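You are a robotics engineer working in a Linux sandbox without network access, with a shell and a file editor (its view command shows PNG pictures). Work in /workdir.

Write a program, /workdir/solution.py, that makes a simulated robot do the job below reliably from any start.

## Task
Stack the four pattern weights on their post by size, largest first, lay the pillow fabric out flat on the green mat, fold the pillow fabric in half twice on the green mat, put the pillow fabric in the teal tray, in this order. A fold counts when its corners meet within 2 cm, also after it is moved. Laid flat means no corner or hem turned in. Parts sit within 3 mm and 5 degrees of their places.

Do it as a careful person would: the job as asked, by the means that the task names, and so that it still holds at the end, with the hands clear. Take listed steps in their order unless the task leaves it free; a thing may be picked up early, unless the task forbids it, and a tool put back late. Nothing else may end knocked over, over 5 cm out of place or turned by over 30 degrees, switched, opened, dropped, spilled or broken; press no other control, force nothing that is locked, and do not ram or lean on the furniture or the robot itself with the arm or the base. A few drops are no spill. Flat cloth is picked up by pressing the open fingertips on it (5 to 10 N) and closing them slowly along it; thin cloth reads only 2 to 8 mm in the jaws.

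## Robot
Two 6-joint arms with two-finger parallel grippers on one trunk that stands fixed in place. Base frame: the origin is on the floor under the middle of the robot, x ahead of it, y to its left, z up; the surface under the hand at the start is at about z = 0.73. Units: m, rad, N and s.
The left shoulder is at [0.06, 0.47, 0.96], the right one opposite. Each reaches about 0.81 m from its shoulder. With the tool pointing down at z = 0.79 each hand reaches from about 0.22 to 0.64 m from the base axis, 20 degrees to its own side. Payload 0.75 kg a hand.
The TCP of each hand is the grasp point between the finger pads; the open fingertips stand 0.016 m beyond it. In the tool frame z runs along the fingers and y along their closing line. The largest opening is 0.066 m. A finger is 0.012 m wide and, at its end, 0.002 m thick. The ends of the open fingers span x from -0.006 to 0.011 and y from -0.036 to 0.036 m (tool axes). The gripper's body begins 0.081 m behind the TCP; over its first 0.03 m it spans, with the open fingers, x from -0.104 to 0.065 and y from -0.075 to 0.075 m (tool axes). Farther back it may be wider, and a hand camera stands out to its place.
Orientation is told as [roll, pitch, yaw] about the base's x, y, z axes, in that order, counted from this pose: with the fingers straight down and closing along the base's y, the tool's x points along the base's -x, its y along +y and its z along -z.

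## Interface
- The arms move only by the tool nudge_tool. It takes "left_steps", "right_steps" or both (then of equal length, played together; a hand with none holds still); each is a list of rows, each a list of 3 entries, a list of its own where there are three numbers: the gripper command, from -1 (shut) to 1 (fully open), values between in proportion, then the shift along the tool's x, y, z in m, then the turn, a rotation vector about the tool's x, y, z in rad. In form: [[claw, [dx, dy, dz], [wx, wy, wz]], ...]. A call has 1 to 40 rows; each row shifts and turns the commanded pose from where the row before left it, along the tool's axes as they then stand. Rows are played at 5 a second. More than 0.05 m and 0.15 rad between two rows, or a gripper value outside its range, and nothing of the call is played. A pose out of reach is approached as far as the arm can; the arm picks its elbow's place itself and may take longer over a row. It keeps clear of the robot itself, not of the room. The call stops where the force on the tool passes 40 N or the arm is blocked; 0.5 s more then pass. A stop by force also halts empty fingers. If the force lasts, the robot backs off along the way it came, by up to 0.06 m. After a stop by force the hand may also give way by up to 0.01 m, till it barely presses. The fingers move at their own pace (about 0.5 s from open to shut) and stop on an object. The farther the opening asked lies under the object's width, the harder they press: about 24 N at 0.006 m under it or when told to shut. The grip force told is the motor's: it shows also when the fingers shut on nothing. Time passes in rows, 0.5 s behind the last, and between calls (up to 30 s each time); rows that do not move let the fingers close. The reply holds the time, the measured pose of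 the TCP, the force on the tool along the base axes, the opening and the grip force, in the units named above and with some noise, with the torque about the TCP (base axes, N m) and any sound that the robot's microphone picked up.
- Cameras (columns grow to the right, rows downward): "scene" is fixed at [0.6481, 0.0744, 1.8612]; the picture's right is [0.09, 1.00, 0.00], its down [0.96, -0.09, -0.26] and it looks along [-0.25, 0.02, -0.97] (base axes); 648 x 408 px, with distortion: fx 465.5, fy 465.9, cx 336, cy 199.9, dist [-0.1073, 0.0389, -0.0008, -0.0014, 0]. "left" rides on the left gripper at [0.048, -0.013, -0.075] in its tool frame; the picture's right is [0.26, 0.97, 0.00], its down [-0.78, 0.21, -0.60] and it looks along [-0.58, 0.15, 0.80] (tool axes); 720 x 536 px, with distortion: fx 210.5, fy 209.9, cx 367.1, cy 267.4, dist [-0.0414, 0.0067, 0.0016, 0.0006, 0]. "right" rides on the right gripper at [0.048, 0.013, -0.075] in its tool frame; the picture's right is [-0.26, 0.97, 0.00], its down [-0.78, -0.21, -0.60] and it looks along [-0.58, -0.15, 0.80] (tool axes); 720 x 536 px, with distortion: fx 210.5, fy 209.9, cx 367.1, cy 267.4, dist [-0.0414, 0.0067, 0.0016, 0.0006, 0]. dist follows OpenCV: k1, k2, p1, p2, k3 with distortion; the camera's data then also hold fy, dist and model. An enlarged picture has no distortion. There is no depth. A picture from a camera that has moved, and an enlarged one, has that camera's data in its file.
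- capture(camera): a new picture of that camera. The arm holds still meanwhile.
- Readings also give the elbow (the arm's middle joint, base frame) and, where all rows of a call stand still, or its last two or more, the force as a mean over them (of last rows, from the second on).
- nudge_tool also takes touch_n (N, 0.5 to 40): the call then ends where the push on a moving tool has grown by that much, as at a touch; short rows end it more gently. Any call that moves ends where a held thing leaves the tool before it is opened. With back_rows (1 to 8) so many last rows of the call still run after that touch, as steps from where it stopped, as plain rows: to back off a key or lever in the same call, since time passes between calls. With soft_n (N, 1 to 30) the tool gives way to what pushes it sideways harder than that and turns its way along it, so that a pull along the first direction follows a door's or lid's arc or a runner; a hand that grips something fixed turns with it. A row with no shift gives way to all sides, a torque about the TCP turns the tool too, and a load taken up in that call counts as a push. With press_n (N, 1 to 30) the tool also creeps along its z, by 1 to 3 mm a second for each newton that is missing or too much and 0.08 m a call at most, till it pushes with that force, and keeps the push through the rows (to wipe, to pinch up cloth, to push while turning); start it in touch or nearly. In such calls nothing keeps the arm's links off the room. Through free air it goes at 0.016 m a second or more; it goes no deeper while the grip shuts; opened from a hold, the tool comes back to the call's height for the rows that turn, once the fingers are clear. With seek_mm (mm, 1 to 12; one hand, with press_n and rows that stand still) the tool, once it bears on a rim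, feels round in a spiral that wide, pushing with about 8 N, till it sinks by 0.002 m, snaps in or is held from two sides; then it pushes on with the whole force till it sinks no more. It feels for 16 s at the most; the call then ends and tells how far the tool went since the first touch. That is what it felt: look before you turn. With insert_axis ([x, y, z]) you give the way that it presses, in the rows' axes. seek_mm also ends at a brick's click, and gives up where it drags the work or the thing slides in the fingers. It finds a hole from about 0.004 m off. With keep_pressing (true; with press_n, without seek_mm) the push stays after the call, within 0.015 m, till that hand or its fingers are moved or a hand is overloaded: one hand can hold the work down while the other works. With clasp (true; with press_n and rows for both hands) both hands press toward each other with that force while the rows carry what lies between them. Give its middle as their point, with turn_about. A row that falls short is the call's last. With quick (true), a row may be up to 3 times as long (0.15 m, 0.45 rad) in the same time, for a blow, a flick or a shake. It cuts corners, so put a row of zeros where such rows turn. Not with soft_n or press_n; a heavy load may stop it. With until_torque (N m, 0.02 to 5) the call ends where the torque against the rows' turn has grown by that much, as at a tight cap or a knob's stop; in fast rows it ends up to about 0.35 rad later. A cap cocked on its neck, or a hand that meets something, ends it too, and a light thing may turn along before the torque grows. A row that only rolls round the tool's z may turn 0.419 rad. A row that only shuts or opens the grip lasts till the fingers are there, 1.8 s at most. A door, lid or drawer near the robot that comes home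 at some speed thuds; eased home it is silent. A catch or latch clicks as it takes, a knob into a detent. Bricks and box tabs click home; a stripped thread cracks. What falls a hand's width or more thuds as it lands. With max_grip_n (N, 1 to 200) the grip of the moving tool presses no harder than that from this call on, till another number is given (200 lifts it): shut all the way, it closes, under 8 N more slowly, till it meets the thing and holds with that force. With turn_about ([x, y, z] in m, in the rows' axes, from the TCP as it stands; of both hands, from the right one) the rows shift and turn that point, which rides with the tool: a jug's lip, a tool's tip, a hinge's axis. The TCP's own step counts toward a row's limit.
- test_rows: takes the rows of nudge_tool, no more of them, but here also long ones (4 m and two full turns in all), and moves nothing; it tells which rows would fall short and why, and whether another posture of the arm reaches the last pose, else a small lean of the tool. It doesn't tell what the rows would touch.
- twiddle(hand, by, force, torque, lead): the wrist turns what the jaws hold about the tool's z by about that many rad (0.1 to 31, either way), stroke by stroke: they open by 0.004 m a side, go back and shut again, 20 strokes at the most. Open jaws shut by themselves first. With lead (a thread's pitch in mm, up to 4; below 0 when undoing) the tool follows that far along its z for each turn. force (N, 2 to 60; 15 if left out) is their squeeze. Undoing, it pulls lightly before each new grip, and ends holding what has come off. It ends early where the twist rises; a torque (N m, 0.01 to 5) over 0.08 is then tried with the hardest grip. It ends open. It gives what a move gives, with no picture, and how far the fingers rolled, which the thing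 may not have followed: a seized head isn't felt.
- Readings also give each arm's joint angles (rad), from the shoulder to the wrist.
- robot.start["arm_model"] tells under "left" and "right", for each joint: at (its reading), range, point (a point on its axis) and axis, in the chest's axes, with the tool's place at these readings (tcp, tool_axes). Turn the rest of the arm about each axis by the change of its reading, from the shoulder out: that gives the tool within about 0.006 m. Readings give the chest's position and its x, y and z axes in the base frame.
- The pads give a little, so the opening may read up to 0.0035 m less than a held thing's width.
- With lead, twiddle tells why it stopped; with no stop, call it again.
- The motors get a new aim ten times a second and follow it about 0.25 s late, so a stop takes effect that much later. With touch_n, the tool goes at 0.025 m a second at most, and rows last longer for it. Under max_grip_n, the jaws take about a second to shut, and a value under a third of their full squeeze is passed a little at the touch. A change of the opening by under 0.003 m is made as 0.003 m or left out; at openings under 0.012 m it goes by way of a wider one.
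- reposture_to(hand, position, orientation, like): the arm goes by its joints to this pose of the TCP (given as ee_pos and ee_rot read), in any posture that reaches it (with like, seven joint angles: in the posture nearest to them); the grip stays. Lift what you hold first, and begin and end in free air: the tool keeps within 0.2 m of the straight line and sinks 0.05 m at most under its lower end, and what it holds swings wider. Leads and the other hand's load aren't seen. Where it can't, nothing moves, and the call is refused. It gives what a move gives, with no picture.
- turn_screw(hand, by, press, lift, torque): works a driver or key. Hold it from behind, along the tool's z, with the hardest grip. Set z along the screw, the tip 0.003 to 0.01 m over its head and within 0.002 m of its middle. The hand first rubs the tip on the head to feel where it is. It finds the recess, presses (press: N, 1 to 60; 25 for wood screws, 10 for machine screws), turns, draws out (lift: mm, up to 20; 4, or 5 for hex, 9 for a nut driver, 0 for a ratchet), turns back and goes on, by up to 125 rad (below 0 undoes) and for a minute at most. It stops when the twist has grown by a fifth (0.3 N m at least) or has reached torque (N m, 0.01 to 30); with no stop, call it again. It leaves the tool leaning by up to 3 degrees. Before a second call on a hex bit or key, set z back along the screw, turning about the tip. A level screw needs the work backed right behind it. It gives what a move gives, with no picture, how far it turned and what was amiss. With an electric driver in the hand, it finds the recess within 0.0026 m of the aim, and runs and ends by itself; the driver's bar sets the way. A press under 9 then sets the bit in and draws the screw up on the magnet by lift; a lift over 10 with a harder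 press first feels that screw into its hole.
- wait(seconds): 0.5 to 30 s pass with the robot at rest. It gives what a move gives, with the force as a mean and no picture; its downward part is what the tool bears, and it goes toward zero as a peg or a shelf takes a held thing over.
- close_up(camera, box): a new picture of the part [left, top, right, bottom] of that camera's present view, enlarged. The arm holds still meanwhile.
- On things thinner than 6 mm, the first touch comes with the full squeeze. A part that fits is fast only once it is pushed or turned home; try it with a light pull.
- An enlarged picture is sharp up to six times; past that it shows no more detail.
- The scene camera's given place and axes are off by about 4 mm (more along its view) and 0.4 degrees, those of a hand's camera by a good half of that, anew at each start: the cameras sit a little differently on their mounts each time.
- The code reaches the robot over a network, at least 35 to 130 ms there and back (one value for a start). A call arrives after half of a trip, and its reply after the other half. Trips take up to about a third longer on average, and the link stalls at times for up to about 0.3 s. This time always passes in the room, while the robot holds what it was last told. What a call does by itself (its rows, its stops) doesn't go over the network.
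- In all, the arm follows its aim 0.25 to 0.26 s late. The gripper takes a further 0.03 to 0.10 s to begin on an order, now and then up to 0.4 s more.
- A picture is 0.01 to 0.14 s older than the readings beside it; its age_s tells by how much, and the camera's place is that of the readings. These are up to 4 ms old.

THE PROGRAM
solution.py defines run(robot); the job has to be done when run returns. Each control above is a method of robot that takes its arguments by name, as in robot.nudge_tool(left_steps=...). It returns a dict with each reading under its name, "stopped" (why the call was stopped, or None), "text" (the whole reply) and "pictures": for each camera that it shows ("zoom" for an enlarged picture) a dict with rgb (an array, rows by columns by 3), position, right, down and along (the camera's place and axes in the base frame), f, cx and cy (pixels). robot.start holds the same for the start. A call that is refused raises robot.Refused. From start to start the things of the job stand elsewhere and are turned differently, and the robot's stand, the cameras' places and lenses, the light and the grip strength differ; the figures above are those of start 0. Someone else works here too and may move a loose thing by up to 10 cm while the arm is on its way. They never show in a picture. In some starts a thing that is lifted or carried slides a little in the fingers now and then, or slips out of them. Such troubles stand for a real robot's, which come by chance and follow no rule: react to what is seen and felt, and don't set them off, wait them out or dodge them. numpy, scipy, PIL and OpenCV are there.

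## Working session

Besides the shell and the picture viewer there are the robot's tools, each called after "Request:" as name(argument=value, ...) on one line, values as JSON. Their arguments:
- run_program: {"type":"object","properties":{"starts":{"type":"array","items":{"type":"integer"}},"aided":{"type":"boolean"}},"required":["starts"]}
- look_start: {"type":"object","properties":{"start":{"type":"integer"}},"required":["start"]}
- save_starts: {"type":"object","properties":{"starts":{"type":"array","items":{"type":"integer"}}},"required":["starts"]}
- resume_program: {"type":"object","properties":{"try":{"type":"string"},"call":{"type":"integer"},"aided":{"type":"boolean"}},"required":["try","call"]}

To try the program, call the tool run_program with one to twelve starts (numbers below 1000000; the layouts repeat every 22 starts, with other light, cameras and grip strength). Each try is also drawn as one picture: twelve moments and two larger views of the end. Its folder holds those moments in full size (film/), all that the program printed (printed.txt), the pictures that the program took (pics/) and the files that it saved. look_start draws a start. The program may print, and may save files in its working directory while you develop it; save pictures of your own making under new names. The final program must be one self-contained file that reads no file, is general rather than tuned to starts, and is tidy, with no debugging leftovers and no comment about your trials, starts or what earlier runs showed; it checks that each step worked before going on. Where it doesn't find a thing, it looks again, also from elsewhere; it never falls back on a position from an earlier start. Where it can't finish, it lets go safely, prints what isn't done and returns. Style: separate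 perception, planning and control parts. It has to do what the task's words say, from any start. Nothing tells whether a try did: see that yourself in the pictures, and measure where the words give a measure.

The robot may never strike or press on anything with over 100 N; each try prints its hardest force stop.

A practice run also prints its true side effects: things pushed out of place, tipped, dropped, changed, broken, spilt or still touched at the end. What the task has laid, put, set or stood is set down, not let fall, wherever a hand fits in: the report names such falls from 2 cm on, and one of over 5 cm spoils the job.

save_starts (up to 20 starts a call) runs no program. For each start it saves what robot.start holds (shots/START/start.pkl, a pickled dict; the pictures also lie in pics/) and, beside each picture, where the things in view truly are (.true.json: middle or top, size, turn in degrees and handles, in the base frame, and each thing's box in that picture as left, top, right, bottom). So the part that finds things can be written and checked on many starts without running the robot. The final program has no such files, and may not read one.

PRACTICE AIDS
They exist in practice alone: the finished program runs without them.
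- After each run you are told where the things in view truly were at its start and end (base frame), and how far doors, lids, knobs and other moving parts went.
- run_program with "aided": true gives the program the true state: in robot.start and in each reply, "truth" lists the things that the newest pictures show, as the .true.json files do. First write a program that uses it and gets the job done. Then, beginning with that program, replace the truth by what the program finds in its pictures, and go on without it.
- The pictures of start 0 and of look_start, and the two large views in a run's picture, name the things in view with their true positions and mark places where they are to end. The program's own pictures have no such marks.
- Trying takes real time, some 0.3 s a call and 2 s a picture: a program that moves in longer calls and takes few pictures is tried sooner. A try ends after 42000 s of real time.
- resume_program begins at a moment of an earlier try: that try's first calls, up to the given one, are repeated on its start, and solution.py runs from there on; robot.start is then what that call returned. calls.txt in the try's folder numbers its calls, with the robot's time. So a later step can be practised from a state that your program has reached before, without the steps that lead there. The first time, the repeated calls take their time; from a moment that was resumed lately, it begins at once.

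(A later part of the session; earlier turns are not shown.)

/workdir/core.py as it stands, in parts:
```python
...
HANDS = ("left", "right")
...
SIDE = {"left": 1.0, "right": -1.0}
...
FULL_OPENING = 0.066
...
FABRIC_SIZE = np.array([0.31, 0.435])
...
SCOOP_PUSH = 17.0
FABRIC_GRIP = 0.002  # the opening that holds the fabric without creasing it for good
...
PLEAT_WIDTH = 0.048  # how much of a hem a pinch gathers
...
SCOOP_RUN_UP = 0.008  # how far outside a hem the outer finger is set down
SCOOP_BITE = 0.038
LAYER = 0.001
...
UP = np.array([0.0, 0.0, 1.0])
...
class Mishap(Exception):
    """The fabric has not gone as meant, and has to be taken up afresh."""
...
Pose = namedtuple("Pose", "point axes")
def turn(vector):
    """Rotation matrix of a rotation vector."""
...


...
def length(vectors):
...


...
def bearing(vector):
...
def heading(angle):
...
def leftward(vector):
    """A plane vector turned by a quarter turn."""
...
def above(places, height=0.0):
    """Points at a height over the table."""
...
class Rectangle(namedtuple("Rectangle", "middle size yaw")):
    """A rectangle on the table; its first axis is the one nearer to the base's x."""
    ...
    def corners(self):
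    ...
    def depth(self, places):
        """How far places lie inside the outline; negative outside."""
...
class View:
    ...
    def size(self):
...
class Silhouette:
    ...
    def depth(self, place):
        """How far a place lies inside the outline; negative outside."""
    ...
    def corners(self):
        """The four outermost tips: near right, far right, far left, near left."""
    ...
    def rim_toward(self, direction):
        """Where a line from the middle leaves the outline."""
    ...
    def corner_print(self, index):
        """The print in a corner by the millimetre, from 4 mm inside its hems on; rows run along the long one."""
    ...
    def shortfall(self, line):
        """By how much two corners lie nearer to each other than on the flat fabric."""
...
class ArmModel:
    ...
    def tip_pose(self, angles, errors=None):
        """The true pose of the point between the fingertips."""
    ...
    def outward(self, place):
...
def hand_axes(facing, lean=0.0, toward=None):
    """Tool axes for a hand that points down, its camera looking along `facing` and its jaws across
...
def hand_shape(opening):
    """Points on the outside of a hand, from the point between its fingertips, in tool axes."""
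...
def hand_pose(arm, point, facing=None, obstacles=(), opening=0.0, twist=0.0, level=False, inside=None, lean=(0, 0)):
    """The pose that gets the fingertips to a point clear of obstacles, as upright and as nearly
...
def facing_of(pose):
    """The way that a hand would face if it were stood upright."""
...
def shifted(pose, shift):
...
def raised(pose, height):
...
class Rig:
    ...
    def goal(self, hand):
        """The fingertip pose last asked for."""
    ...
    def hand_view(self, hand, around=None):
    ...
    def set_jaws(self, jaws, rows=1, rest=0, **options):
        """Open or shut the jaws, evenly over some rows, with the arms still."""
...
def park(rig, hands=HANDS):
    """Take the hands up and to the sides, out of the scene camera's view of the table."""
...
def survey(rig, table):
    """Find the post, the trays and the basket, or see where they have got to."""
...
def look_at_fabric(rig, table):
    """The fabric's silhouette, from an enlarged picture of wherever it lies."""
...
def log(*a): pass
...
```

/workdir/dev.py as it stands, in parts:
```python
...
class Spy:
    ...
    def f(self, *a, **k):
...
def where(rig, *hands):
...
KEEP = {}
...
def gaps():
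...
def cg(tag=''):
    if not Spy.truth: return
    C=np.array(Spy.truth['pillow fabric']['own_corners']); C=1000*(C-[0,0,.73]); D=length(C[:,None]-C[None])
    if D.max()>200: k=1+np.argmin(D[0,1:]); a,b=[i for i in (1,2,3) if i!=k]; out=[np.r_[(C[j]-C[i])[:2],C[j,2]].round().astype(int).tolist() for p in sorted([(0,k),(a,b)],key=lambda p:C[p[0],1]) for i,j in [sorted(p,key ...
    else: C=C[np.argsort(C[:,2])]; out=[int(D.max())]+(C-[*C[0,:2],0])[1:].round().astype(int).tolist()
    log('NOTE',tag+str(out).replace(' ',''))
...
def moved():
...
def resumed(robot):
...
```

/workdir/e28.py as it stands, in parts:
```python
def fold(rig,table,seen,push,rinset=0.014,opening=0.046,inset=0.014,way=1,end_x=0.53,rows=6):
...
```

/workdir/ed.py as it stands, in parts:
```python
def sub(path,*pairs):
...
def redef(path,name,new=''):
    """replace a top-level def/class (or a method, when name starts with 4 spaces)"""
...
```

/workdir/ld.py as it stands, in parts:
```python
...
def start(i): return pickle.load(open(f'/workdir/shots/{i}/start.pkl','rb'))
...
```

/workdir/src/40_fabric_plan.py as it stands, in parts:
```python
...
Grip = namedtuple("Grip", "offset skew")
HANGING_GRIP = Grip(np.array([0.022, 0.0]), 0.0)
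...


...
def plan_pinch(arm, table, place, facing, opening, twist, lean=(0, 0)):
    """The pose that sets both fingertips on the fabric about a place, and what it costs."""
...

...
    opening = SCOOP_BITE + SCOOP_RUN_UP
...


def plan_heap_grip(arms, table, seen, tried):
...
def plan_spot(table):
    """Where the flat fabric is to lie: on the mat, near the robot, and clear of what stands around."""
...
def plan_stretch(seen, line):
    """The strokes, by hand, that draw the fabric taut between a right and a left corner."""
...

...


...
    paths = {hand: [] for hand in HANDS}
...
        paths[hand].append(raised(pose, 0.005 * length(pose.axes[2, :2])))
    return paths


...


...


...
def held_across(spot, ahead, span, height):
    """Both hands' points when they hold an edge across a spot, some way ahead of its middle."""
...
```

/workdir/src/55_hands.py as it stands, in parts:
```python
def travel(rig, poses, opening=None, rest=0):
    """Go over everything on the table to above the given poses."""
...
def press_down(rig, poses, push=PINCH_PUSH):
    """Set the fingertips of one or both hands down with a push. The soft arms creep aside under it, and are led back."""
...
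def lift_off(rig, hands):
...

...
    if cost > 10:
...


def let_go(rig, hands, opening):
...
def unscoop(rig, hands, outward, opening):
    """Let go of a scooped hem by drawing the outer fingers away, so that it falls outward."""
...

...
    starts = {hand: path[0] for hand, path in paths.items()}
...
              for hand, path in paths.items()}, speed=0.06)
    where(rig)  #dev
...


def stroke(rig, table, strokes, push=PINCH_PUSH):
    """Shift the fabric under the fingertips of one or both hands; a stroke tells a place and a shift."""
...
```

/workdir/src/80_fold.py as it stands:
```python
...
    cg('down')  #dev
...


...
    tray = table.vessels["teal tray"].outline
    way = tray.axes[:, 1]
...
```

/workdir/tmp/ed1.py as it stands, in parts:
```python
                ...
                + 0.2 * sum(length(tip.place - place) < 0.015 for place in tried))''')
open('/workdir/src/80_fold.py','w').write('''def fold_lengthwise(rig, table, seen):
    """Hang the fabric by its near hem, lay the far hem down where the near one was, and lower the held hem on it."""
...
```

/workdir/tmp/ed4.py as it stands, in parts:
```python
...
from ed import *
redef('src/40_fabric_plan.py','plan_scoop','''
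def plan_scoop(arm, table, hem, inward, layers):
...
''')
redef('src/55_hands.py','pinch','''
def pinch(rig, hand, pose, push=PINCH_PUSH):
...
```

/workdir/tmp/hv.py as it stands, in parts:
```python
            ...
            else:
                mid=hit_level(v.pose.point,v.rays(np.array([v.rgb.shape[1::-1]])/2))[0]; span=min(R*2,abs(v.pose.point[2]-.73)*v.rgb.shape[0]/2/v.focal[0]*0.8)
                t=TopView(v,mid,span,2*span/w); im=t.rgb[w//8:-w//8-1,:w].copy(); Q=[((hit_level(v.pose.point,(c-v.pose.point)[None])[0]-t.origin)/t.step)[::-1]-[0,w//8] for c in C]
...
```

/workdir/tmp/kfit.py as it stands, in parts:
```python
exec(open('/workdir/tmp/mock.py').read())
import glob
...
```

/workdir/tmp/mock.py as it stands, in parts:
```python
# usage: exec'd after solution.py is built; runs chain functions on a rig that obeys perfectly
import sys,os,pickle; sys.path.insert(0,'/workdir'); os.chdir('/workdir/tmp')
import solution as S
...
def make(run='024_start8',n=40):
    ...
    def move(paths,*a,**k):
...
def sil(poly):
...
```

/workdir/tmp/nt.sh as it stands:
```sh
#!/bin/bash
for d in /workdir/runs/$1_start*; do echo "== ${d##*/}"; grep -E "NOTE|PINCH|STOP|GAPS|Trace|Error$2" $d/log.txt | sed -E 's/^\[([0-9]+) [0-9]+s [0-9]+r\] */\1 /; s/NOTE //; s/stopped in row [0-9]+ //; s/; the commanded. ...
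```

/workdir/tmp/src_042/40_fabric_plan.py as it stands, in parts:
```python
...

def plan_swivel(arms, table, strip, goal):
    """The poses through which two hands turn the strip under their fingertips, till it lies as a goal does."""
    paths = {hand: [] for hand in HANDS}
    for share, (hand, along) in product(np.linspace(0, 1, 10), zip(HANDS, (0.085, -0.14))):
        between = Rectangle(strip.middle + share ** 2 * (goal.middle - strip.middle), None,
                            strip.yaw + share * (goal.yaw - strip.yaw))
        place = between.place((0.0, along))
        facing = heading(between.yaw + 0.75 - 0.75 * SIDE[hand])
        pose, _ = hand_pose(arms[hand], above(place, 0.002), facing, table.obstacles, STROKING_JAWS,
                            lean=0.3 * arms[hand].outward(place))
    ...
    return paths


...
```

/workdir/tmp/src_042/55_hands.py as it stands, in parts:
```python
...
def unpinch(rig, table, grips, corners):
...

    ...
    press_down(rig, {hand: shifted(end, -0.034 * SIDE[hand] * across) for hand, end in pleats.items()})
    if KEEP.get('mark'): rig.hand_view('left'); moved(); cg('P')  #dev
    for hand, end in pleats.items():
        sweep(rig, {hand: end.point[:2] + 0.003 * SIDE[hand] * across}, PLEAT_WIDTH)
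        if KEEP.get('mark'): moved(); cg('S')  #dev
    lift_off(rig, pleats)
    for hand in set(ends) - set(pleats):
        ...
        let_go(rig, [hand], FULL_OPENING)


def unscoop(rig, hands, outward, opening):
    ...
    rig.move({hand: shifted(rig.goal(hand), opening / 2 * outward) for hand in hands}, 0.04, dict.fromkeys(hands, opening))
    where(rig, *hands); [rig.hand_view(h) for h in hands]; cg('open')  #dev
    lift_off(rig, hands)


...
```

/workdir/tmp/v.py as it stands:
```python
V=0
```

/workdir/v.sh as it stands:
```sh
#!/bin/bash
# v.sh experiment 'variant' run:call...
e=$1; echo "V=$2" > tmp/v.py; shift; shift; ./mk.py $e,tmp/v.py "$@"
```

```bash
cd /workdir && cp -r src tmp/src_042 && cat > tmp/ed6.py <<'E'
import sys; sys.path.insert(0,'/workdir')
from ed import *
redef('src/40_fabric_plan.py','plan_scoop','''
def plan_scoop(arm, table, edge, inward):
    """The pose with one fingertip on the mat before an edge of the packet and one on its four layers, and what it costs."""
    opening = SCOOP_BITE + SCOOP_RUN_UP
    facing = leftward(inward) * np.copysign(1, leftward(inward) @ arm.outward(edge))
    pose, cost = plan_pinch(arm, table, edge + (SCOOP_BITE - opening / 2) * inward, facing, opening, 0.0)
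    tilt = turn(-4 * LAYER / opening * np.r_[leftward(inward), 0])
    return Pose(pose.point + 2 * LAYER * UP, tilt @ pose.axes), cost
''')
redef('src/40_fabric_plan.py','plan_swivel','''
def stages(start, goal):
    """The ways that a thing lies while it is turned and shifted from a start to a goal."""
    return [Rectangle(start.middle + share * (goal.middle - start.middle), None, start.yaw + share * (goal.yaw - start.yaw))
            for share in np.linspace(0, 1, 10)]


def plan_strip_turn(arms, table, strip):
    """The poses through which shut fingertips near its two ends turn the strip till it points away from the robot."""
    paths = {hand: [] for hand in HANDS}
    for (index, stage), hand in product(enumerate(stages(strip, TURNED_STRIP)), HANDS):
        place = stage.place((-0.015, SIDE[hand] * (0.15 + 0.0004 * index) - 0.01))
        pose, _ = hand_pose(arms[hand], above(place, 0.002), heading(stage.yaw + 0.75 - 0.75 * SIDE[hand]), table.obstacles,
                            STROKING_JAWS, lean=0.3 * arms[hand].outward(place))
        paths[hand].append(raised(pose, 0.005 * length(pose.axes[2, :2])))
    return paths


def plan_packet_turn(arms, table, packet, goal):
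    """The poses through which the left hand's open fingertips turn the packet."""
    return {"left": [plan_pinch(arms["left"], table, stage.middle, heading(stage.yaw), FULL_OPENING, 0.0)[0]
                     for stage in stages(packet, goal)]}


def plan_crease(arms, table, seen, fold):
    """The poses that pinch the fabric near both ends of the line about which its corners fold onto each other best."""
    places = np.array([corner.place for corner in seen.corners()])[np.array(fold.mates)]
    middle = places.mean((0, 1))
    along = heading(np.angle(-np.prod((places - middle) @ [1, 1j], axis=1).sum()) / 2 + np.pi / 2)
    line = [place for place in middle + np.arange(-0.3, 0.3, 0.001)[:, None] * along if seen.depth(place) > 0]
    ends = {"left": middle if len(places) == 1 else line[-1], "right": line[0]}
    return {hand: plan_pinch(arms[hand], table, ends[hand] - SIDE[hand] * inset * along, -SIDE[hand] * along, PLEAT_WIDTH, 0.0,
                             -SIDE[hand] * fold.lean * along)[0] for hand, inset in zip(HANDS, fold.insets)}


def plan_trail(grips, goal, drop):
    """The poses through which two hands lift the fabric by its crease, and lay it down with the crease across a goal."""
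    crease = grips["left"].point - grips["right"].point
    swing = turn((goal.yaw - bearing(-leftward(crease[:2]))) * UP)
    stations = [held_across(goal, -short, length(crease) - 0.002, height) for short, height in (
        (drop + 0.04, drop + 0.02), (drop + 0.03, drop + 0.006), (drop - 0.04, drop - 0.025), (0.03, 0.025), (0.0, 0.006))]
    return {hand: [raised(grip, drop + 0.03)] + [Pose(station[hand], swing @ grip.axes) for station in stations]
            for hand, grip in grips.items()}
''')
sub('src/40_fabric_plan.py','HANGING_GRIP = Grip(np.array([0.022, 0.0]), 0.0)\n','''HANGING_GRIP = Grip(np.array([0.022, 0.0]), 0.0)
# The corners of the silhouette that a fold brings together, how far from the crease's ends the left and the
# right hand pinch it, how far they lean apart, how hard they press, and how far the fabric hangs from them.
Fold = namedtuple("Fold", "mates insets lean push drop")
FIRST_FOLD = Fold(((0, 1), (3, 2)), (0.014, 0.014), 0.15, 11.0, (FABRIC_SIZE[0] - PLEAT_WIDTH) / 2 + 0.005)
SECOND_FOLD = Fold(((3, 2),), (0.016, 0.038), 0.6, 16.0, (FABRIC_SIZE[1] - PLEAT_WIDTH) / 2 + 0.009)
TURNED_STRIP = Rectangle(np.array([0.48, -0.005]), None, -np.pi / 2)
''')
redef('src/55_hands.py','scoop','''
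def scoop(rig, table, edge, inward):
    """Take all layers at an edge of the packet with the left hand."""
    pose, cost = plan_scoop(rig.arms["left"], table, edge, inward)
    if cost > 10:
        raise Mishap("the packet is out of reach")
    travel(rig, {"left": pose}, SCOOP_BITE + SCOOP_RUN_UP)
    press_down(rig, {"left": pose}, SCOOP_PUSH)
    rig.set_jaws({"left": FABRIC_GRIP}, rows=9)
    rig.move({"left": raised(pose, 0.04)}, speed=0.1)
    log('PINCHED left', rig.opening('left')); rig.hand_view('left')  #dev
''')
redef('src/55_hands.py','swivel','''
def swivel(rig, paths, opening):
    """Turn folded fabric on the mat under the fingertips."""
    starts = {hand: path[0] for hand, path in paths.items()}
    travel(rig, starts, opening)
    press_down(rig, starts, 12.0)
    rig.move({hand: [Pose(pose.point + rig.goal(hand).point - path[0].point, pose.axes) for pose in path[1:]]
              for hand, path in paths.items()}, speed=0.06)
    where(rig)  #dev
    lift_off(rig, paths)
    rig.move({hand: shifted(rig.goal(hand), (0.0, 0.08 * SIDE[hand])) for hand in paths})
''')
sub('src/55_hands.py',"    where(rig, *hands); [rig.hand_view(h) for h in hands]; cg('open')  #dev\n","",
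"    if KEEP.get('mark'): rig.hand_view('left'); moved(); cg('P')  #dev\n","","        if KEEP.get('mark'): moved(); cg('S')  #dev\n","")
open('/workdir/src/80_fold.py','w').write('''def fold_in_half(rig, table, seen, fold, goal):
    """Lift the fabric by the line where it is to crease, so that its halves hang together, and trail it down on the mat."""
    grips = plan_crease(rig.arms, table, seen, fold)
    travel(rig, grips, PLEAT_WIDTH)
    press_down(rig, grips, fold.push)
    rig.set_jaws(dict.fromkeys(HANDS, FABRIC_GRIP), rows=6)
    rig.move({hand: raised(grip, 0.04) for hand, grip in grips.items()}, speed=0.1)
    for h in HANDS: log('PINCHED', h, rig.opening(h)); rig.hand_view(h)  #dev
    paths = plan_trail(grips, goal, fold.drop)
    rig.move({hand: path[:2] for hand, path in paths.items()}, speed=0.12, rest=3)
    cg('hang'); rig.hand_view('right')  #dev
    rig.move({hand: path[2:] for hand, path in paths.items()}, speed=0.12, rest=1)
    cg('down')  #dev
    unscoop(rig, HANDS, goal.axes[:, 0], 0.04)


def put_in_tray(rig, table, seen):
    """Take the packet by its crease and draw it over the tray's near wall, so that its layers stay lying on each other."""
    tray = table.vessels["teal tray"].outline
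    way = tray.axes[:, 1]
    scoop(rig, table, seen.rim_toward(way), -way)
    wall, axes = -tray.size[1] / 2, hand_axes(tray.axes[:, 0])
    rig.move({"left": [Pose(above(tray.place((0.0, wall + past)), height), axes) for past, height in (
        (-0.04, 0.075), (0.03, 0.065), (0.08, 0.025), (0.13, 0.022))]}, speed=0.08)
    rig.hand_view('left'); cg('rim')  #dev
    rig.move({"left": [Pose(above(tray.place((0.0, wall + past)), height), axes) for past, height in (
        (0.205, 0.02), (0.21, 0.013))]}, speed=0.08, rest=1)
    rig.hand_view('left'); cg('in'); where(rig, 'left')  #dev
    unscoop(rig, ["left"], way, 0.026)
''')
E
python3 tmp/ed6.py; cat > e29.py <<'E'
def again(rig,table,tag):
    park(rig); seen=look_at_fabric(rig,table); cg(tag); return seen
def folds(rig,table,seen):
    if seen.area>0.1:
        for _ in range(2):
            gaps(); line=max(seen.DIAGONALS,key=seen.shortfall)
            if seen.shortfall(line)<0.009: break
            stroke(rig,table,plan_stretch(seen,line)); park(rig); seen=look_at_fabric(rig,table)
        gaps(); KEEP['figure']=np.mean([seen.corner_print(k) for k in range(4)],0); spot=plan_spot(table)
        fold_in_half(rig,table,seen,FIRST_FOLD,Rectangle(spot.place((0.06,0)),None,0.)); seen=again(rig,table,'F1')
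    if seen.box.size[1]>0.3:
        swivel(rig,plan_strip_turn(rig.arms,table,seen.box),STROKING_JAWS); seen=again(rig,table,'SW')
    if seen.area>0.055:
        fold_in_half(rig,table,seen,SECOND_FOLD,Rectangle(np.array([0.545,0.]),None,0.)); seen=again(rig,table,'F2')
    survey(rig,table); tray=table.vessels['teal tray'].outline
    if seen.box.size[0]>seen.box.size[1]:
        swivel(rig,plan_packet_turn(rig.arms,table,seen.box._replace(yaw=seen.box.yaw-np.pi/2),tray._replace(middle=tray.place((0,-0.31)))),FULL_OPENING); seen=again(rig,table,'SW2')
    put_in_tray(rig,table,seen); seen=again(rig,table,'END')
def main(robot):
    rig,table=resumed(robot); folds(rig,table,look_at_fabric(rig,table))
E
grep -n "VESSELS = " -B2 -A5 src/15_things.py; cat > tmp/m2.py <<'E'
exec(open('/workdir/tmp/mock.py').read())
rig,table,V=make(); park(rig); S.look_at_fabric=lambda *a:None; S.cg=lambda *a:0; rig.push=lambda h:14.
pf=rig.follow
def follow(tracks,*a,**k):
    for h,t in tracks.items():
        t=np.vstack([rig.aim[h],t])
        if np.abs(t[:,4]).min()<0.25 or np.abs(np.diff(t,axis=0)).max()>0.35: print('  sing',h,len(t),t[0].round(2),t[-1].round(2),np.abs(t[:,4]).min().round(2),[f.name for f in traceback.extract_stack()][1:-3])
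    if len(tracks)==2:
        d=[]
        for qs in zip(*tracks.values()):
            B=[p.point+hand_shape(0.05)@p.axes.T for h,q in zip(tracks,qs) for p in [rig.arms[h].tip_pose(q)]]; d.append(length(B[0][:,None]-B[1]).min())
        if min(d)<0.08: print('  gap',round(min(d),3),np.argmin(d),len(d),[f.name for f in traceback.extract_stack()][1:-2])
    return pf(tracks,*a,**k)
rig.follow=follow
R=lambda x,y,a,b:sil(Rectangle(np.array([x,y]),np.array([a,b]),0.).corners)
fold_in_half(rig,table,R(.46,-.02,.31,.435),FIRST_FOLD,Rectangle(np.array([.52,-.02]),None,0.)); park(rig)
swivel(rig,plan_strip_turn(rig.arms,table,R(.46,-.02,.155,.435).box),STROKING_JAWS); park(rig)
fold_in_half(rig,table,R(.48,-.005,.435,.155),SECOND_FOLD,Rectangle(np.array([.545,0]),None,0.)); park(rig)
tray=table.vessels['teal tray'].outline
swivel(rig,plan_packet_turn(rig.arms,table,Rectangle(np.array([.455,-.012]),None,-np.pi/2),tray._replace(middle=tray.place((0,-0.31)))),FULL_OPENING); park(rig)
put_in_tray(rig,table,R(.41,.05,.16,.22))
E
./v.sh e29.py 0 028_start8:108; python3 tmp/m2.py
```

```text
68-Obstacle = namedtuple("Obstacle", "outline height")
69-Vessel = namedtuple("Vessel", "rim_size wall height floor")
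70:VESSELS = {"teal tray": Vessel((0.197, 0.257), 0.003, 0.04, 0.004),
71-           "basket": Vessel((0.215, 0.195), 0.005, 0.06, 0.005),
72-           "weight tray": Vessel((0.17, 0.15), 0.01, 0.012, 0.007)}
73-
74-
75-class Table:
  sing left 28 [ 0.75  0.72  1.61 -0.04  0.55  0.78] [ 0.7   1.19  0.89 -0.08  0.2  -0.81] 0.2 ['swivel']
  sing left 4 [ 0.7   1.19  0.89 -0.08  0.2  -0.81] [ 0.7   1.04  0.95 -0.06  0.29 -0.83] 0.2 ['swivel', 'lift_off']
  sing left 4 [ 0.7   1.04  0.95 -0.06  0.29 -0.83] [ 0.59  0.87  1.3   0.65  0.16 -1.61] 0.16 ['swivel']
  sing left 13 [ 0.59  0.87  1.3   0.65  0.16 -1.61] [ 1.21 -0.26  2.01 -0.04  1.44  0.03] 0.16 ['park']
  gap 0.05 10 11 ['fold_in_half', 'travel', 'move']
  gap 0.05 0 3 ['fold_in_half', 'press_down', 'move']
  gap 0.05 0 2 ['fold_in_half', 'press_down', 'move']
  gap 0.05 0 3 ['fold_in_half', 'move']
  gap 0.048 15 19 ['fold_in_half', 'move']
  gap 0.048 5 17 ['fold_in_half', 'move']
  gap 0.048 0 3 ['fold_in_half', 'unscoop', 'move']
  gap 0.049 0 3 ['fold_in_half', 'unscoop', 'lift_off', 'move']
  gap 0.052 0 13 ['park', 'move']
```

```bash
cd /workdir && python3 - <<'E'
from ed import *
sub('src/40_fabric_plan.py',"None, -np.pi / 2)\n","None, -1.4)\n")
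sub('src/55_hands.py',"(0.0, 0.08 * SIDE[hand])) for hand in paths})","-0.08 * rig.arms[hand].outward(path[-1].point)) for hand, path in paths.items()})")
E
./v.sh e29.py 0 028_start8:108; python3 tmp/m2.py | grep -v gap
```

```text
(no output)
```

Request:
resume_program(try="028_start8", call=108, aided=true)

```text
start 8: the program ran to its end; ended at 267 s after 89 calls; force stops 0; side effects: none; picture: runs/043_start8/film.png
truly, at the start (base frame, m): weight post middle [0.56, -0.364, 0.772], turned -36.0 degrees; large pattern weight middle [0.422, -0.431, 0.744], turned -90.0 degrees; medium pattern weight middle [0.329, -0.364, 0.744], turned -90.0 degrees; small pattern weight middle [0.329, -0.442, 0.744], turned -90.0 degrees; tiny pattern weight middle [0.407, -0.353, 0.744], turned -172.0 degrees; pillow fabric middle [0.647, 0.311, 0.753], its own corners [[0.718, 0.412, 0.745], [0.546, 0.39, 0.739], [0.56, 0.217, 0.739], [0.761, 0.244, 0.747]], 28% lying open; green mat top [0.475, -0.025, 0.73], turned 90.0 degrees; fabric tray top [0.398, 0.363, 0.734], turned -87.0 degrees; pattern weight tray middle [0.375, -0.401, 0.736], turned -90.0 degrees
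truly, at the end (base frame, m): weight post middle [0.56, -0.364, 0.772], turned -36.0 degrees; large pattern weight middle [0.422, -0.431, 0.744], turned -90.0 degrees; medium pattern weight middle [0.329, -0.364, 0.744], turned -90.0 degrees; small pattern weight middle [0.329, -0.442, 0.744], turned -90.0 degrees; tiny pattern weight middle [0.407, -0.353, 0.744], turned -172.0 degrees; pillow fabric middle [0.425, 0.271, 0.75], its own corners [[0.307, 0.464, 0.738], [0.312, 0.201, 0.749], [0.501, 0.067, 0.737], [0.349, 0.192, 0.733]], 41% lying open; green mat top [0.475, -0.025, 0.73], turned 90.0 degrees; fabric tray top [0.398, 0.363, 0.734], turned -87.0 degrees; teal tray middle [0.398, 0.363, 0.75], turned -87.0 degrees; pattern weight tray middle [0.375, -0.401, 0.736], turned -90.0 degrees
```

```bash
cd /workdir && tmp/nt.sh 043; R=0.25 python3 tmp/hv.py 043 6 8:141-999;  cp tmp/a.png tmp/b.png; R=0.27 python3 tmp/t3.py 043 5 384 8:135-999; python3 -c "
import cv2,numpy as np
a,b=cv2.imread('tmp/a.png'),cv2.imread('tmp/b.png'); w=min(a.shape[1],b.shape[1]); cv2.imwrite('tmp/a.png',np.vstack([a[:310,:w],b[:,:w]]))"
```

```text
== 043_start8
112 GAPS [424, 308, 435, 298, 544, 508]|125 GAPS [434, 308, 437, 310, 538, 530]|125 GAPS [434, 308, 437, 310, 538, 530]|132 Pl0.0023|133 Pr0.0023|135 hang[[-25,-9,14],[-1,13,9]]|137 down[[1,-13,3],[3,10,1]]|142 F1[[1,-14,2],[3,10,1]]|153 SW[[-13,-3,2],[11,0,1]]|161 STOP (left hand): LT|162 Pl0.0023|163 Pr0.0021|167 STOP (right hand): LT|168 hang[179,[110,63,1],[23,178,5],[41,169,14]]|172 down[[-87,-86,3],[-6,21,2]]|177 F2[[-88,-87,3],[-7,21,2]]|184 STOP (left hand): LT|185 Pl0.0023|189 rim[[-147,119,1],[6,243,19]]|191 in[[153,-125,7],[2,260,29]]|197 END[[152,-125,7],[5,-263,19]]|
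```

View /workdir/tmp/a.png

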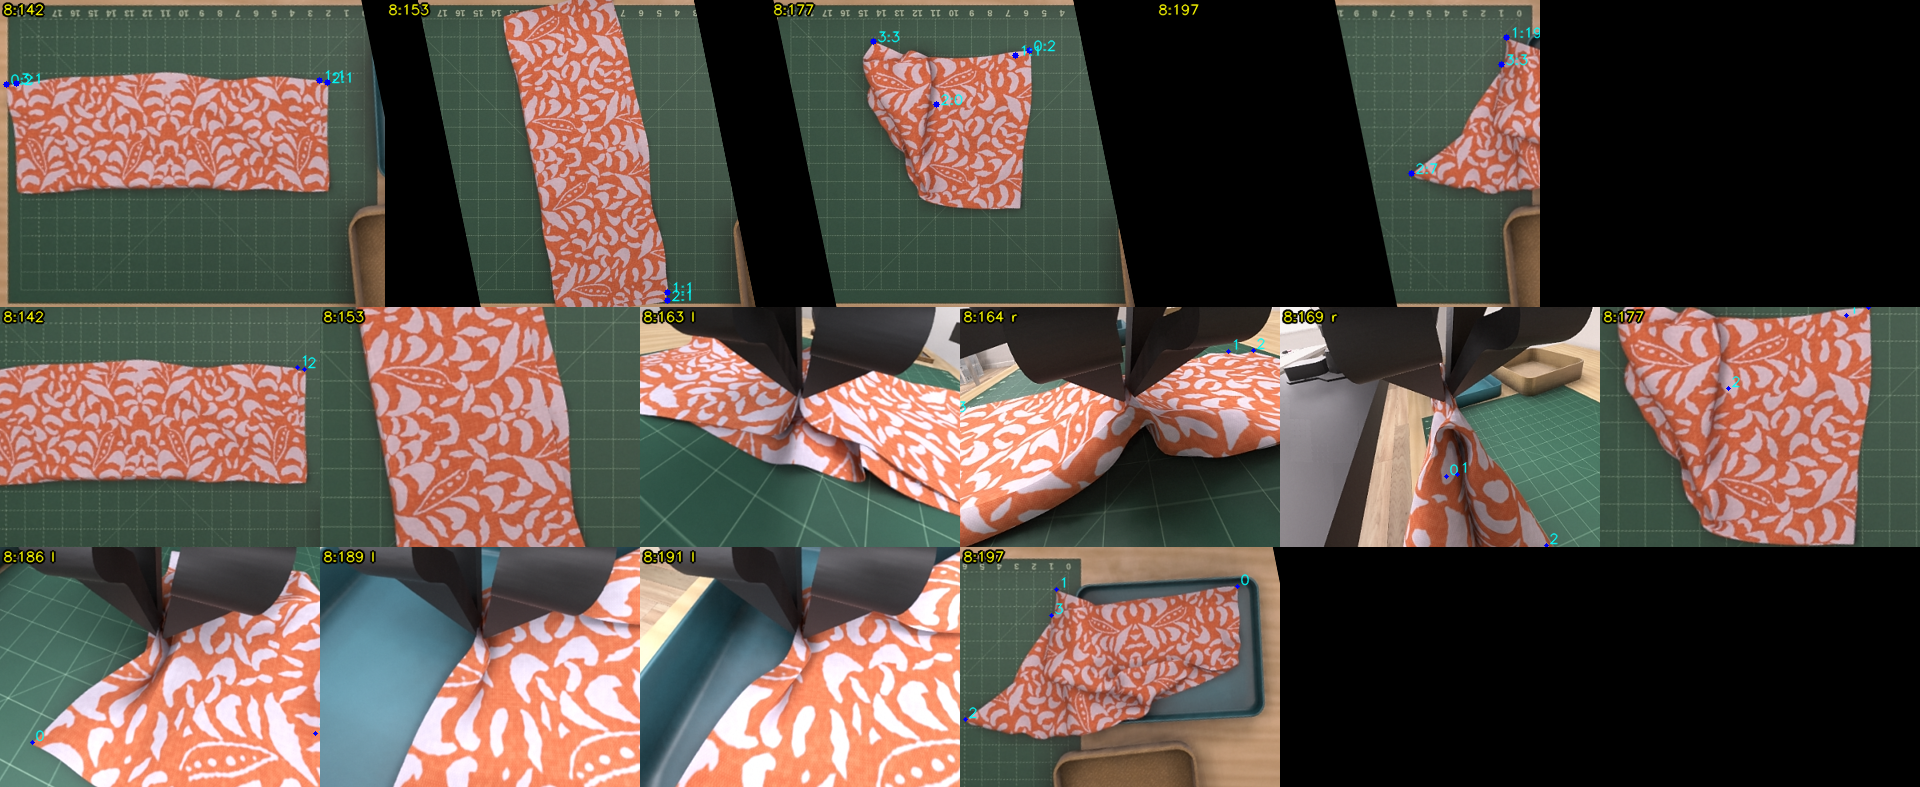

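```bash
cd /workdir && python3 - <<'E'
from ed import *
sub('src/40_fabric_plan.py','''ends = {"left": middle if len(places) == 1 else line[-1], "right": line[0]}''','''ends = {"left": line[-1], "right": line[0]}''')
sub('e29.py',"seen,SECOND_FOLD,Rect","seen,SECOND_FOLD._replace(**V),Rect","    survey(rig,table); tray","    if seen.area>0.042 or KEEP.get('stop'): return\n    survey(rig,table); tray",
"rig,table=resumed(robot); folds","rig,table=resumed(robot); log('NOTE',V); KEEP['stop']=V.pop('stop',0); folds")
E
./v.sh e29.py 'dict(insets=(0.009,0.038),stop=1)' 043_start8:153
```

```text
(no output)
```

Request:
resume_program(try="043_start8", call=153, aided=true)

```text
start 8: the program ran to its end; ended at 241 s after 24 calls; force stops 0; side effects: none; picture: runs/044_start8/film.png
truly, at the start (base frame, m): weight post middle [0.56, -0.364, 0.772], turned -36.0 degrees; large pattern weight middle [0.422, -0.431, 0.744], turned -90.0 degrees; medium pattern weight middle [0.329, -0.364, 0.744], turned -90.0 degrees; small pattern weight middle [0.329, -0.442, 0.744], turned -90.0 degrees; tiny pattern weight middle [0.407, -0.353, 0.744], turned -172.0 degrees; pillow fabric middle [0.647, 0.311, 0.753], its own corners [[0.718, 0.412, 0.745], [0.546, 0.39, 0.739], [0.56, 0.217, 0.739], [0.761, 0.244, 0.747]], 28% lying open; green mat top [0.475, -0.025, 0.73], turned 90.0 degrees; fabric tray top [0.398, 0.363, 0.734], turned -87.0 degrees; pattern weight tray middle [0.375, -0.401, 0.736], turned -90.0 degrees
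truly, at the end (base frame, m): weight post middle [0.56, -0.364, 0.772], turned -36.0 degrees; large pattern weight middle [0.422, -0.431, 0.744], turned -90.0 degrees; medium pattern weight middle [0.329, -0.364, 0.744], turned -90.0 degrees; small pattern weight middle [0.329, -0.442, 0.744], turned -90.0 degrees; tiny pattern weight middle [0.407, -0.353, 0.744], turned -172.0 degrees; pillow fabric middle [0.437, -0.015, 0.735], its own corners [[0.326, 0.057, 0.735], [0.352, 0.066, 0.731], [0.327, 0.064, 0.731], [0.331, 0.053, 0.732]], 26% lying open; green mat top [0.475, -0.025, 0.73], turned 90.0 degrees; fabric tray top [0.398, 0.363, 0.734], turned -87.0 degrees; teal tray middle [0.398, 0.363, 0.75], turned -87.0 degrees; pattern weight tray middle [0.375, -0.401, 0.736], turned -90.0 degrees
```

```bash
cd /workdir && ./v.sh e29.py 'dict(insets=(0.018,0.038))' 043_start8:153
```

```text
(no output)
```

Request:
resume_program(try="043_start8", call=153, aided=true)

```text
start 8: the program ran to its end; ended at 281 s after 51 calls; force stops 0; side effects: none; picture: runs/045_start8/film.png
truly, at the start (base frame, m): weight post middle [0.56, -0.364, 0.772], turned -36.0 degrees; large pattern weight middle [0.422, -0.431, 0.744], turned -90.0 degrees; medium pattern weight middle [0.329, -0.364, 0.744], turned -90.0 degrees; small pattern weight middle [0.329, -0.442, 0.744], turned -90.0 degrees; tiny pattern weight middle [0.407, -0.353, 0.744], turned -172.0 degrees; pillow fabric middle [0.647, 0.311, 0.753], its own corners [[0.718, 0.412, 0.745], [0.546, 0.39, 0.739], [0.56, 0.217, 0.739], [0.761, 0.244, 0.747]], 28% lying open; green mat top [0.475, -0.025, 0.73], turned 90.0 degrees; fabric tray top [0.398, 0.363, 0.734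], turned -87.0 degrees; pattern weight tray middle [0.375, -0.401, 0.736], turned -90.0 degrees
truly, at the end (base frame, m): weight post middle [0.56, -0.364, 0.772], turned -36.0 degrees; large pattern weight middle [0.422, -0.431, 0.744], turned -90.0 degrees; medium pattern weight middle [0.329, -0.364, 0.744], turned -90.0 degrees; small pattern weight middle [0.329, -0.442, 0.744], turned -90.0 degrees; tiny pattern weight middle [0.407, -0.353, 0.744], turned -172.0 degrees; pillow fabric middle [0.4, 0.352, 0.738], its own corners [[0.308, 0.256, 0.736], [0.333, 0.25, 0.736], [0.333, 0.233, 0.741], [0.334, 0.249, 0.738]], 29% lying open; green mat top [0.475, -0.025, 0.73], turned 90.0 degrees; fabric tray top [0.398, 0.363, 0.734], turned -87.0 degrees; teal tray middle [0.398, 0.363, 0.75], turned -87.0 degrees; pattern weight tray middle [0.375, -0.401, 0.736], turned -90.0 degrees
```

```bash
cd /workdir && tmp/nt.sh '04[45]'; sed -i 's|span=min(R\*2,abs(v.pose.point\[2\]-.73)\*v.rgb.shape\[0\]/2/v.focal\[0\]\*0.8)|span=min(R*2,abs(v.pose.point[2]-.73)*v.rgb.shape[0]/2/v.focal[0]*1.15)|' tmp/hv.py; R=0.25 python3 tmp/hv.py 044 5 8:158-999 045:8:158-999
```

```text
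== 044_start8
155 {'insets': (0.009, 0.038), 'stop': 1}|164 STOP (left hand): LT|165 Pl0.0023|166 Pr0.0023|170 hang[45,[43,9,9],[24,3,11],[35,15,31]]|172 down[28,[-25,-2,1],[-22,-12,2],[-27,-8,5]]|177 F2[27,[-25,-2,1],[-21,-13,2],[-26,-9,5]]|
== 045_start8
155 {'insets': (0.018, 0.038)}|165 Pl0.0023|166 Pr0.0023|168 hang[45,[-37,-6,9],[-42,17,15],[-4,1,22]]|170 down[20,[-20,-2,1],[-15,10,2],[-18,-10,2]]|175 F2[20,[-20,-1,1],[-15,10,2],[-17,-10,3]]|188 SW2[23,[2,-22,1],[-7,-19,2],[13,-20,3]]|194 Pl0.0087|197 rim[28,[1,19,5],[3,12,13],[-19,12,18]]|199 in[28,[21,-2,7],[23,-3,9],[21,-18,13]]|204 END[34,[25,-6,6],[26,-7,8],[25,-23,11]]|
```

View /workdir/tmp/a.png

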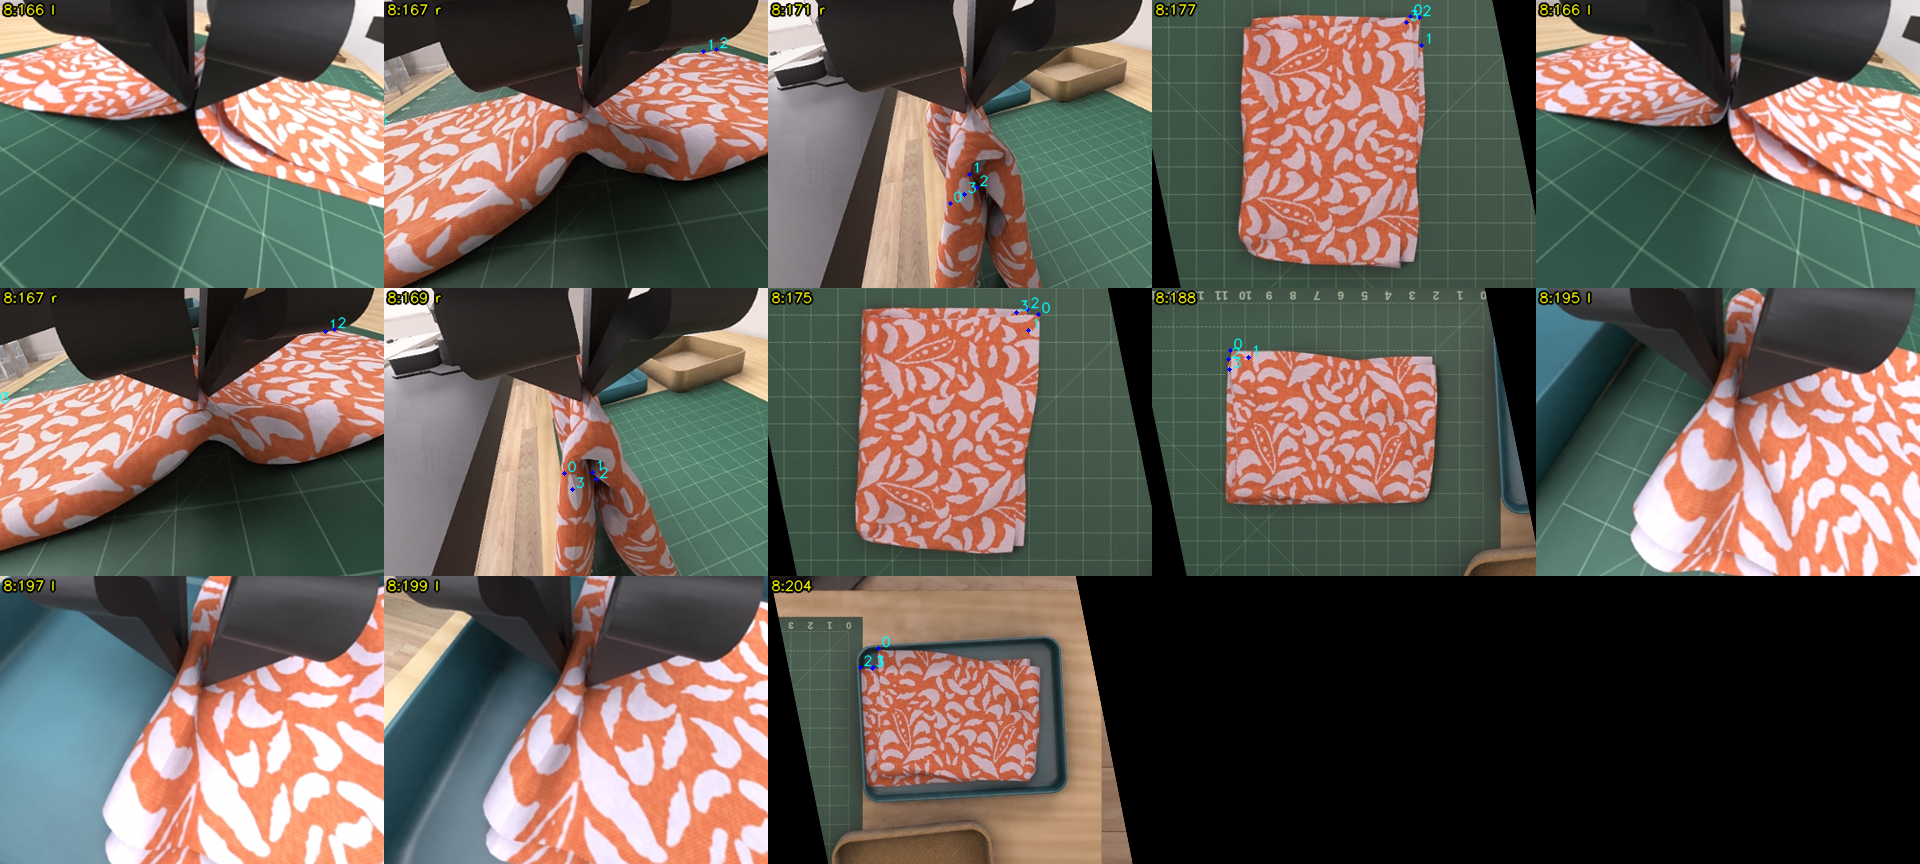

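```bash
cd /workdir && python3 - <<'E'
from ed import *
sub('src/80_fold.py',"""rows=6)
""","""rows=6)
    if fold.mates == SECOND_FOLD.mates and KEEP.get('regrip'):
        log('PINCHED left', rig.opening('left'), rig.opening('right'))  #dev
        rig.move({hand: raised(grip, 0.003) for hand, grip in grips.items()}, speed=0.1)
        rig.move({hand: raised(grip, 0.016) for hand, grip in grips.items()}, speed=0.03, jaws=dict.fromkeys(HANDS, 0.036))
        [rig.hand_view(h) for h in HANDS]  #dev
        grips["left"] = shifted(grips["left"], KEEP['regrip'] * facing_of(grips["left"]))
        rig.move({hand: raised(grip, 0.016) for hand, grip in grips.items()}, speed=0.1)
        press_down(rig, grips, 6.0)
        rig.set_jaws(dict.fromkeys(HANDS, FABRIC_GRIP), rows=5)
""")
sub('e29.py',"KEEP['stop']=V.pop('stop',0);","KEEP.update({k:V.pop(k,0) for k in ('stop','regrip')}); globals().update(V.pop('G',{}));")
s=open('dev.py').read()
s=s.replace("    else: C=C[np.argsort(C[:,2])]; out=[int(D.max())]+(C-[*C[0,:2],0])[1:].round().astype(int).tolist()","    else: out=[int(D.max())]+(C-[*C[:,:2].mean(0),0]).round().astype(int).tolist()")
open('dev.py','w').write(s)
E
./v.sh e29.py 'dict(insets=(0.013,0.038),stop=1,regrip=0.022,push=11)' 043_start8:153
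```

```text
(no output)
```

Request:
resume_program(try="043_start8", call=153, aided=true)

```text
start 8: the program ran to its end; ended at 244 s after 28 calls; force stops 0; side effects: none; picture: runs/046_start8/film.png
truly, at the start (base frame, m): weight post middle [0.56, -0.364, 0.772], turned -36.0 degrees; large pattern weight middle [0.422, -0.431, 0.744], turned -90.0 degrees; medium pattern weight middle [0.329, -0.364, 0.744], turned -90.0 degrees; small pattern weight middle [0.329, -0.442, 0.744], turned -90.0 degrees; tiny pattern weight middle [0.407, -0.353, 0.744], turned -172.0 degrees; pillow fabric middle [0.647, 0.311, 0.753], its own corners [[0.718, 0.412, 0.745], [0.546, 0.39, 0.739], [0.56, 0.217, 0.739], [0.761, 0.244, 0.747]], 28% lying open; green mat top [0.475, -0.025, 0.73], turned 90.0 degrees; fabric tray top [0.398, 0.363, 0.734], turned -87.0 degrees; pattern weight tray middle [0.375, -0.401, 0.736], turned -90.0 degrees
truly, at the end (base frame, m): weight post middle [0.56, -0.364, 0.772], turned -36.0 degrees; large pattern weight middle [0.422, -0.431, 0.744], turned -90.0 degrees; medium pattern weight middle [0.329, -0.364, 0.744], turned -90.0 degrees; small pattern weight middle [0.329, -0.442, 0.744], turned -90.0 degrees; tiny pattern weight middle [0.407, -0.353, 0.744], turned -172.0 degrees; pillow fabric middle [0.44, -0.004, 0.736], its own corners [[0.328, 0.075, 0.735], [0.36, 0.074, 0.731], [0.358, 0.073, 0.731], [0.331, 0.06, 0.732]], 25% lying open; green mat top [0.475, -0.025, 0.73], turned 90.0 degrees; fabric tray top [0.398, 0.363, 0.734], turned -87.0 degrees; teal tray middle [0.398, 0.363, 0.75], turned -87.0 degrees; pattern weight tray middle [0.375, -0.401, 0.736], turned -90.0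 degrees
```

```bash
cd /workdir && ./v.sh e29.py 'dict(insets=(0.031,0.042),stop=1,push=21,drop=0.194,G=dict(PLEAT_WIDTH=0.066))' 043_start8:153
```

```text
(no output)
```

Request:
resume_program(try="043_start8", call=153, aided=true)

```text
start 8: the program ran to its end; ended at 234 s after 22 calls; force stops 0; side effects: none; picture: runs/047_start8/film.png
truly, at the start (base frame, m): weight post middle [0.56, -0.364, 0.772], turned -36.0 degrees; large pattern weight middle [0.422, -0.431, 0.744], turned -90.0 degrees; medium pattern weight middle [0.329, -0.364, 0.744], turned -90.0 degrees; small pattern weight middle [0.329, -0.442, 0.744], turned -90.0 degrees; tiny pattern weight middle [0.407, -0.353, 0.744], turned -172.0 degrees; pillow fabric middle [0.647, 0.311, 0.753], its own corners [[0.718, 0.412, 0.745], [0.546, 0.39, 0.739], [0.56, 0.217, 0.739], [0.761, 0.244, 0.747]], 28% lying open; green mat top [0.475, -0.025, 0.73], turned 90.0 degrees; fabric tray top [0.398, 0.363, 0.734], turned -87.0 degrees; pattern weight tray middle [0.375, -0.401, 0.736], turned -90.0 degrees
truly, at the end (base frame, m): weight post middle [0.56, -0.364, 0.772], turned -36.0 degrees; large pattern weight middle [0.422, -0.431, 0.744], turned -90.0 degrees; medium pattern weight middle [0.329, -0.364, 0.744], turned -90.0 degrees; small pattern weight middle [0.329, -0.442, 0.744], turned -90.0 degrees; tiny pattern weight middle [0.407, -0.353, 0.744], turned -172.0 degrees; pillow fabric middle [0.453, -0.017, 0.737], its own corners [[0.326, 0.041, 0.733], [0.378, 0.058, 0.732], [0.332, 0.034, 0.731], [0.331, 0.033, 0.731]], 25% lying open; green mat top [0.475, -0.025, 0.73], turned 90.0 degrees; fabric tray top [0.398, 0.363, 0.734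], turned -87.0 degrees; teal tray middle [0.398, 0.363, 0.75], turned -87.0 degrees; pattern weight tray middle [0.375, -0.401, 0.736], turned -90.0 degrees
```

```bash
cd /workdir && tmp/nt.sh '04[67]'; R=0.25 python3 tmp/hv.py 046 5 8:158-999 047:8:158-999
```

```text
== 046_start8
155 {'insets': (0.013, 0.038), 'stop': 1, 'regrip': 0.022, 'push': 11}|163 Pl0.0087 0.009|171 Pl0.0035|172 Pr0.0023|174 hang[35,[-16,2,9],[7,7,35],[13,4,9],[-5,-12,9]]|176 down[32,[-16,5,6],[16,3,1],[14,2,1],[-13,-11,4]]|181 F2[32,[-16,4,5],[16,4,1],[14,2,1],[-13,-10,2]]|
== 047_start8
155 {'insets': (0.031, 0.042), 'stop': 1, 'push': 21, 'drop': 0.194, 'G': {'PLEAT_WIDTH': 0.066}}|165 Pl0.0032|166 Pr0.0035|168 hang[31,[-1,0,1],[-2,9,29],[5,-4,1],[-1,-5,3]]|170 down[54,[-16,-1,4],[36,16,2],[-10,-7,1],[-10,-8,1]]|175 F2[54,[-16,0,3],[36,16,2],[-10,-8,1],[-11,-8,1]]|
```

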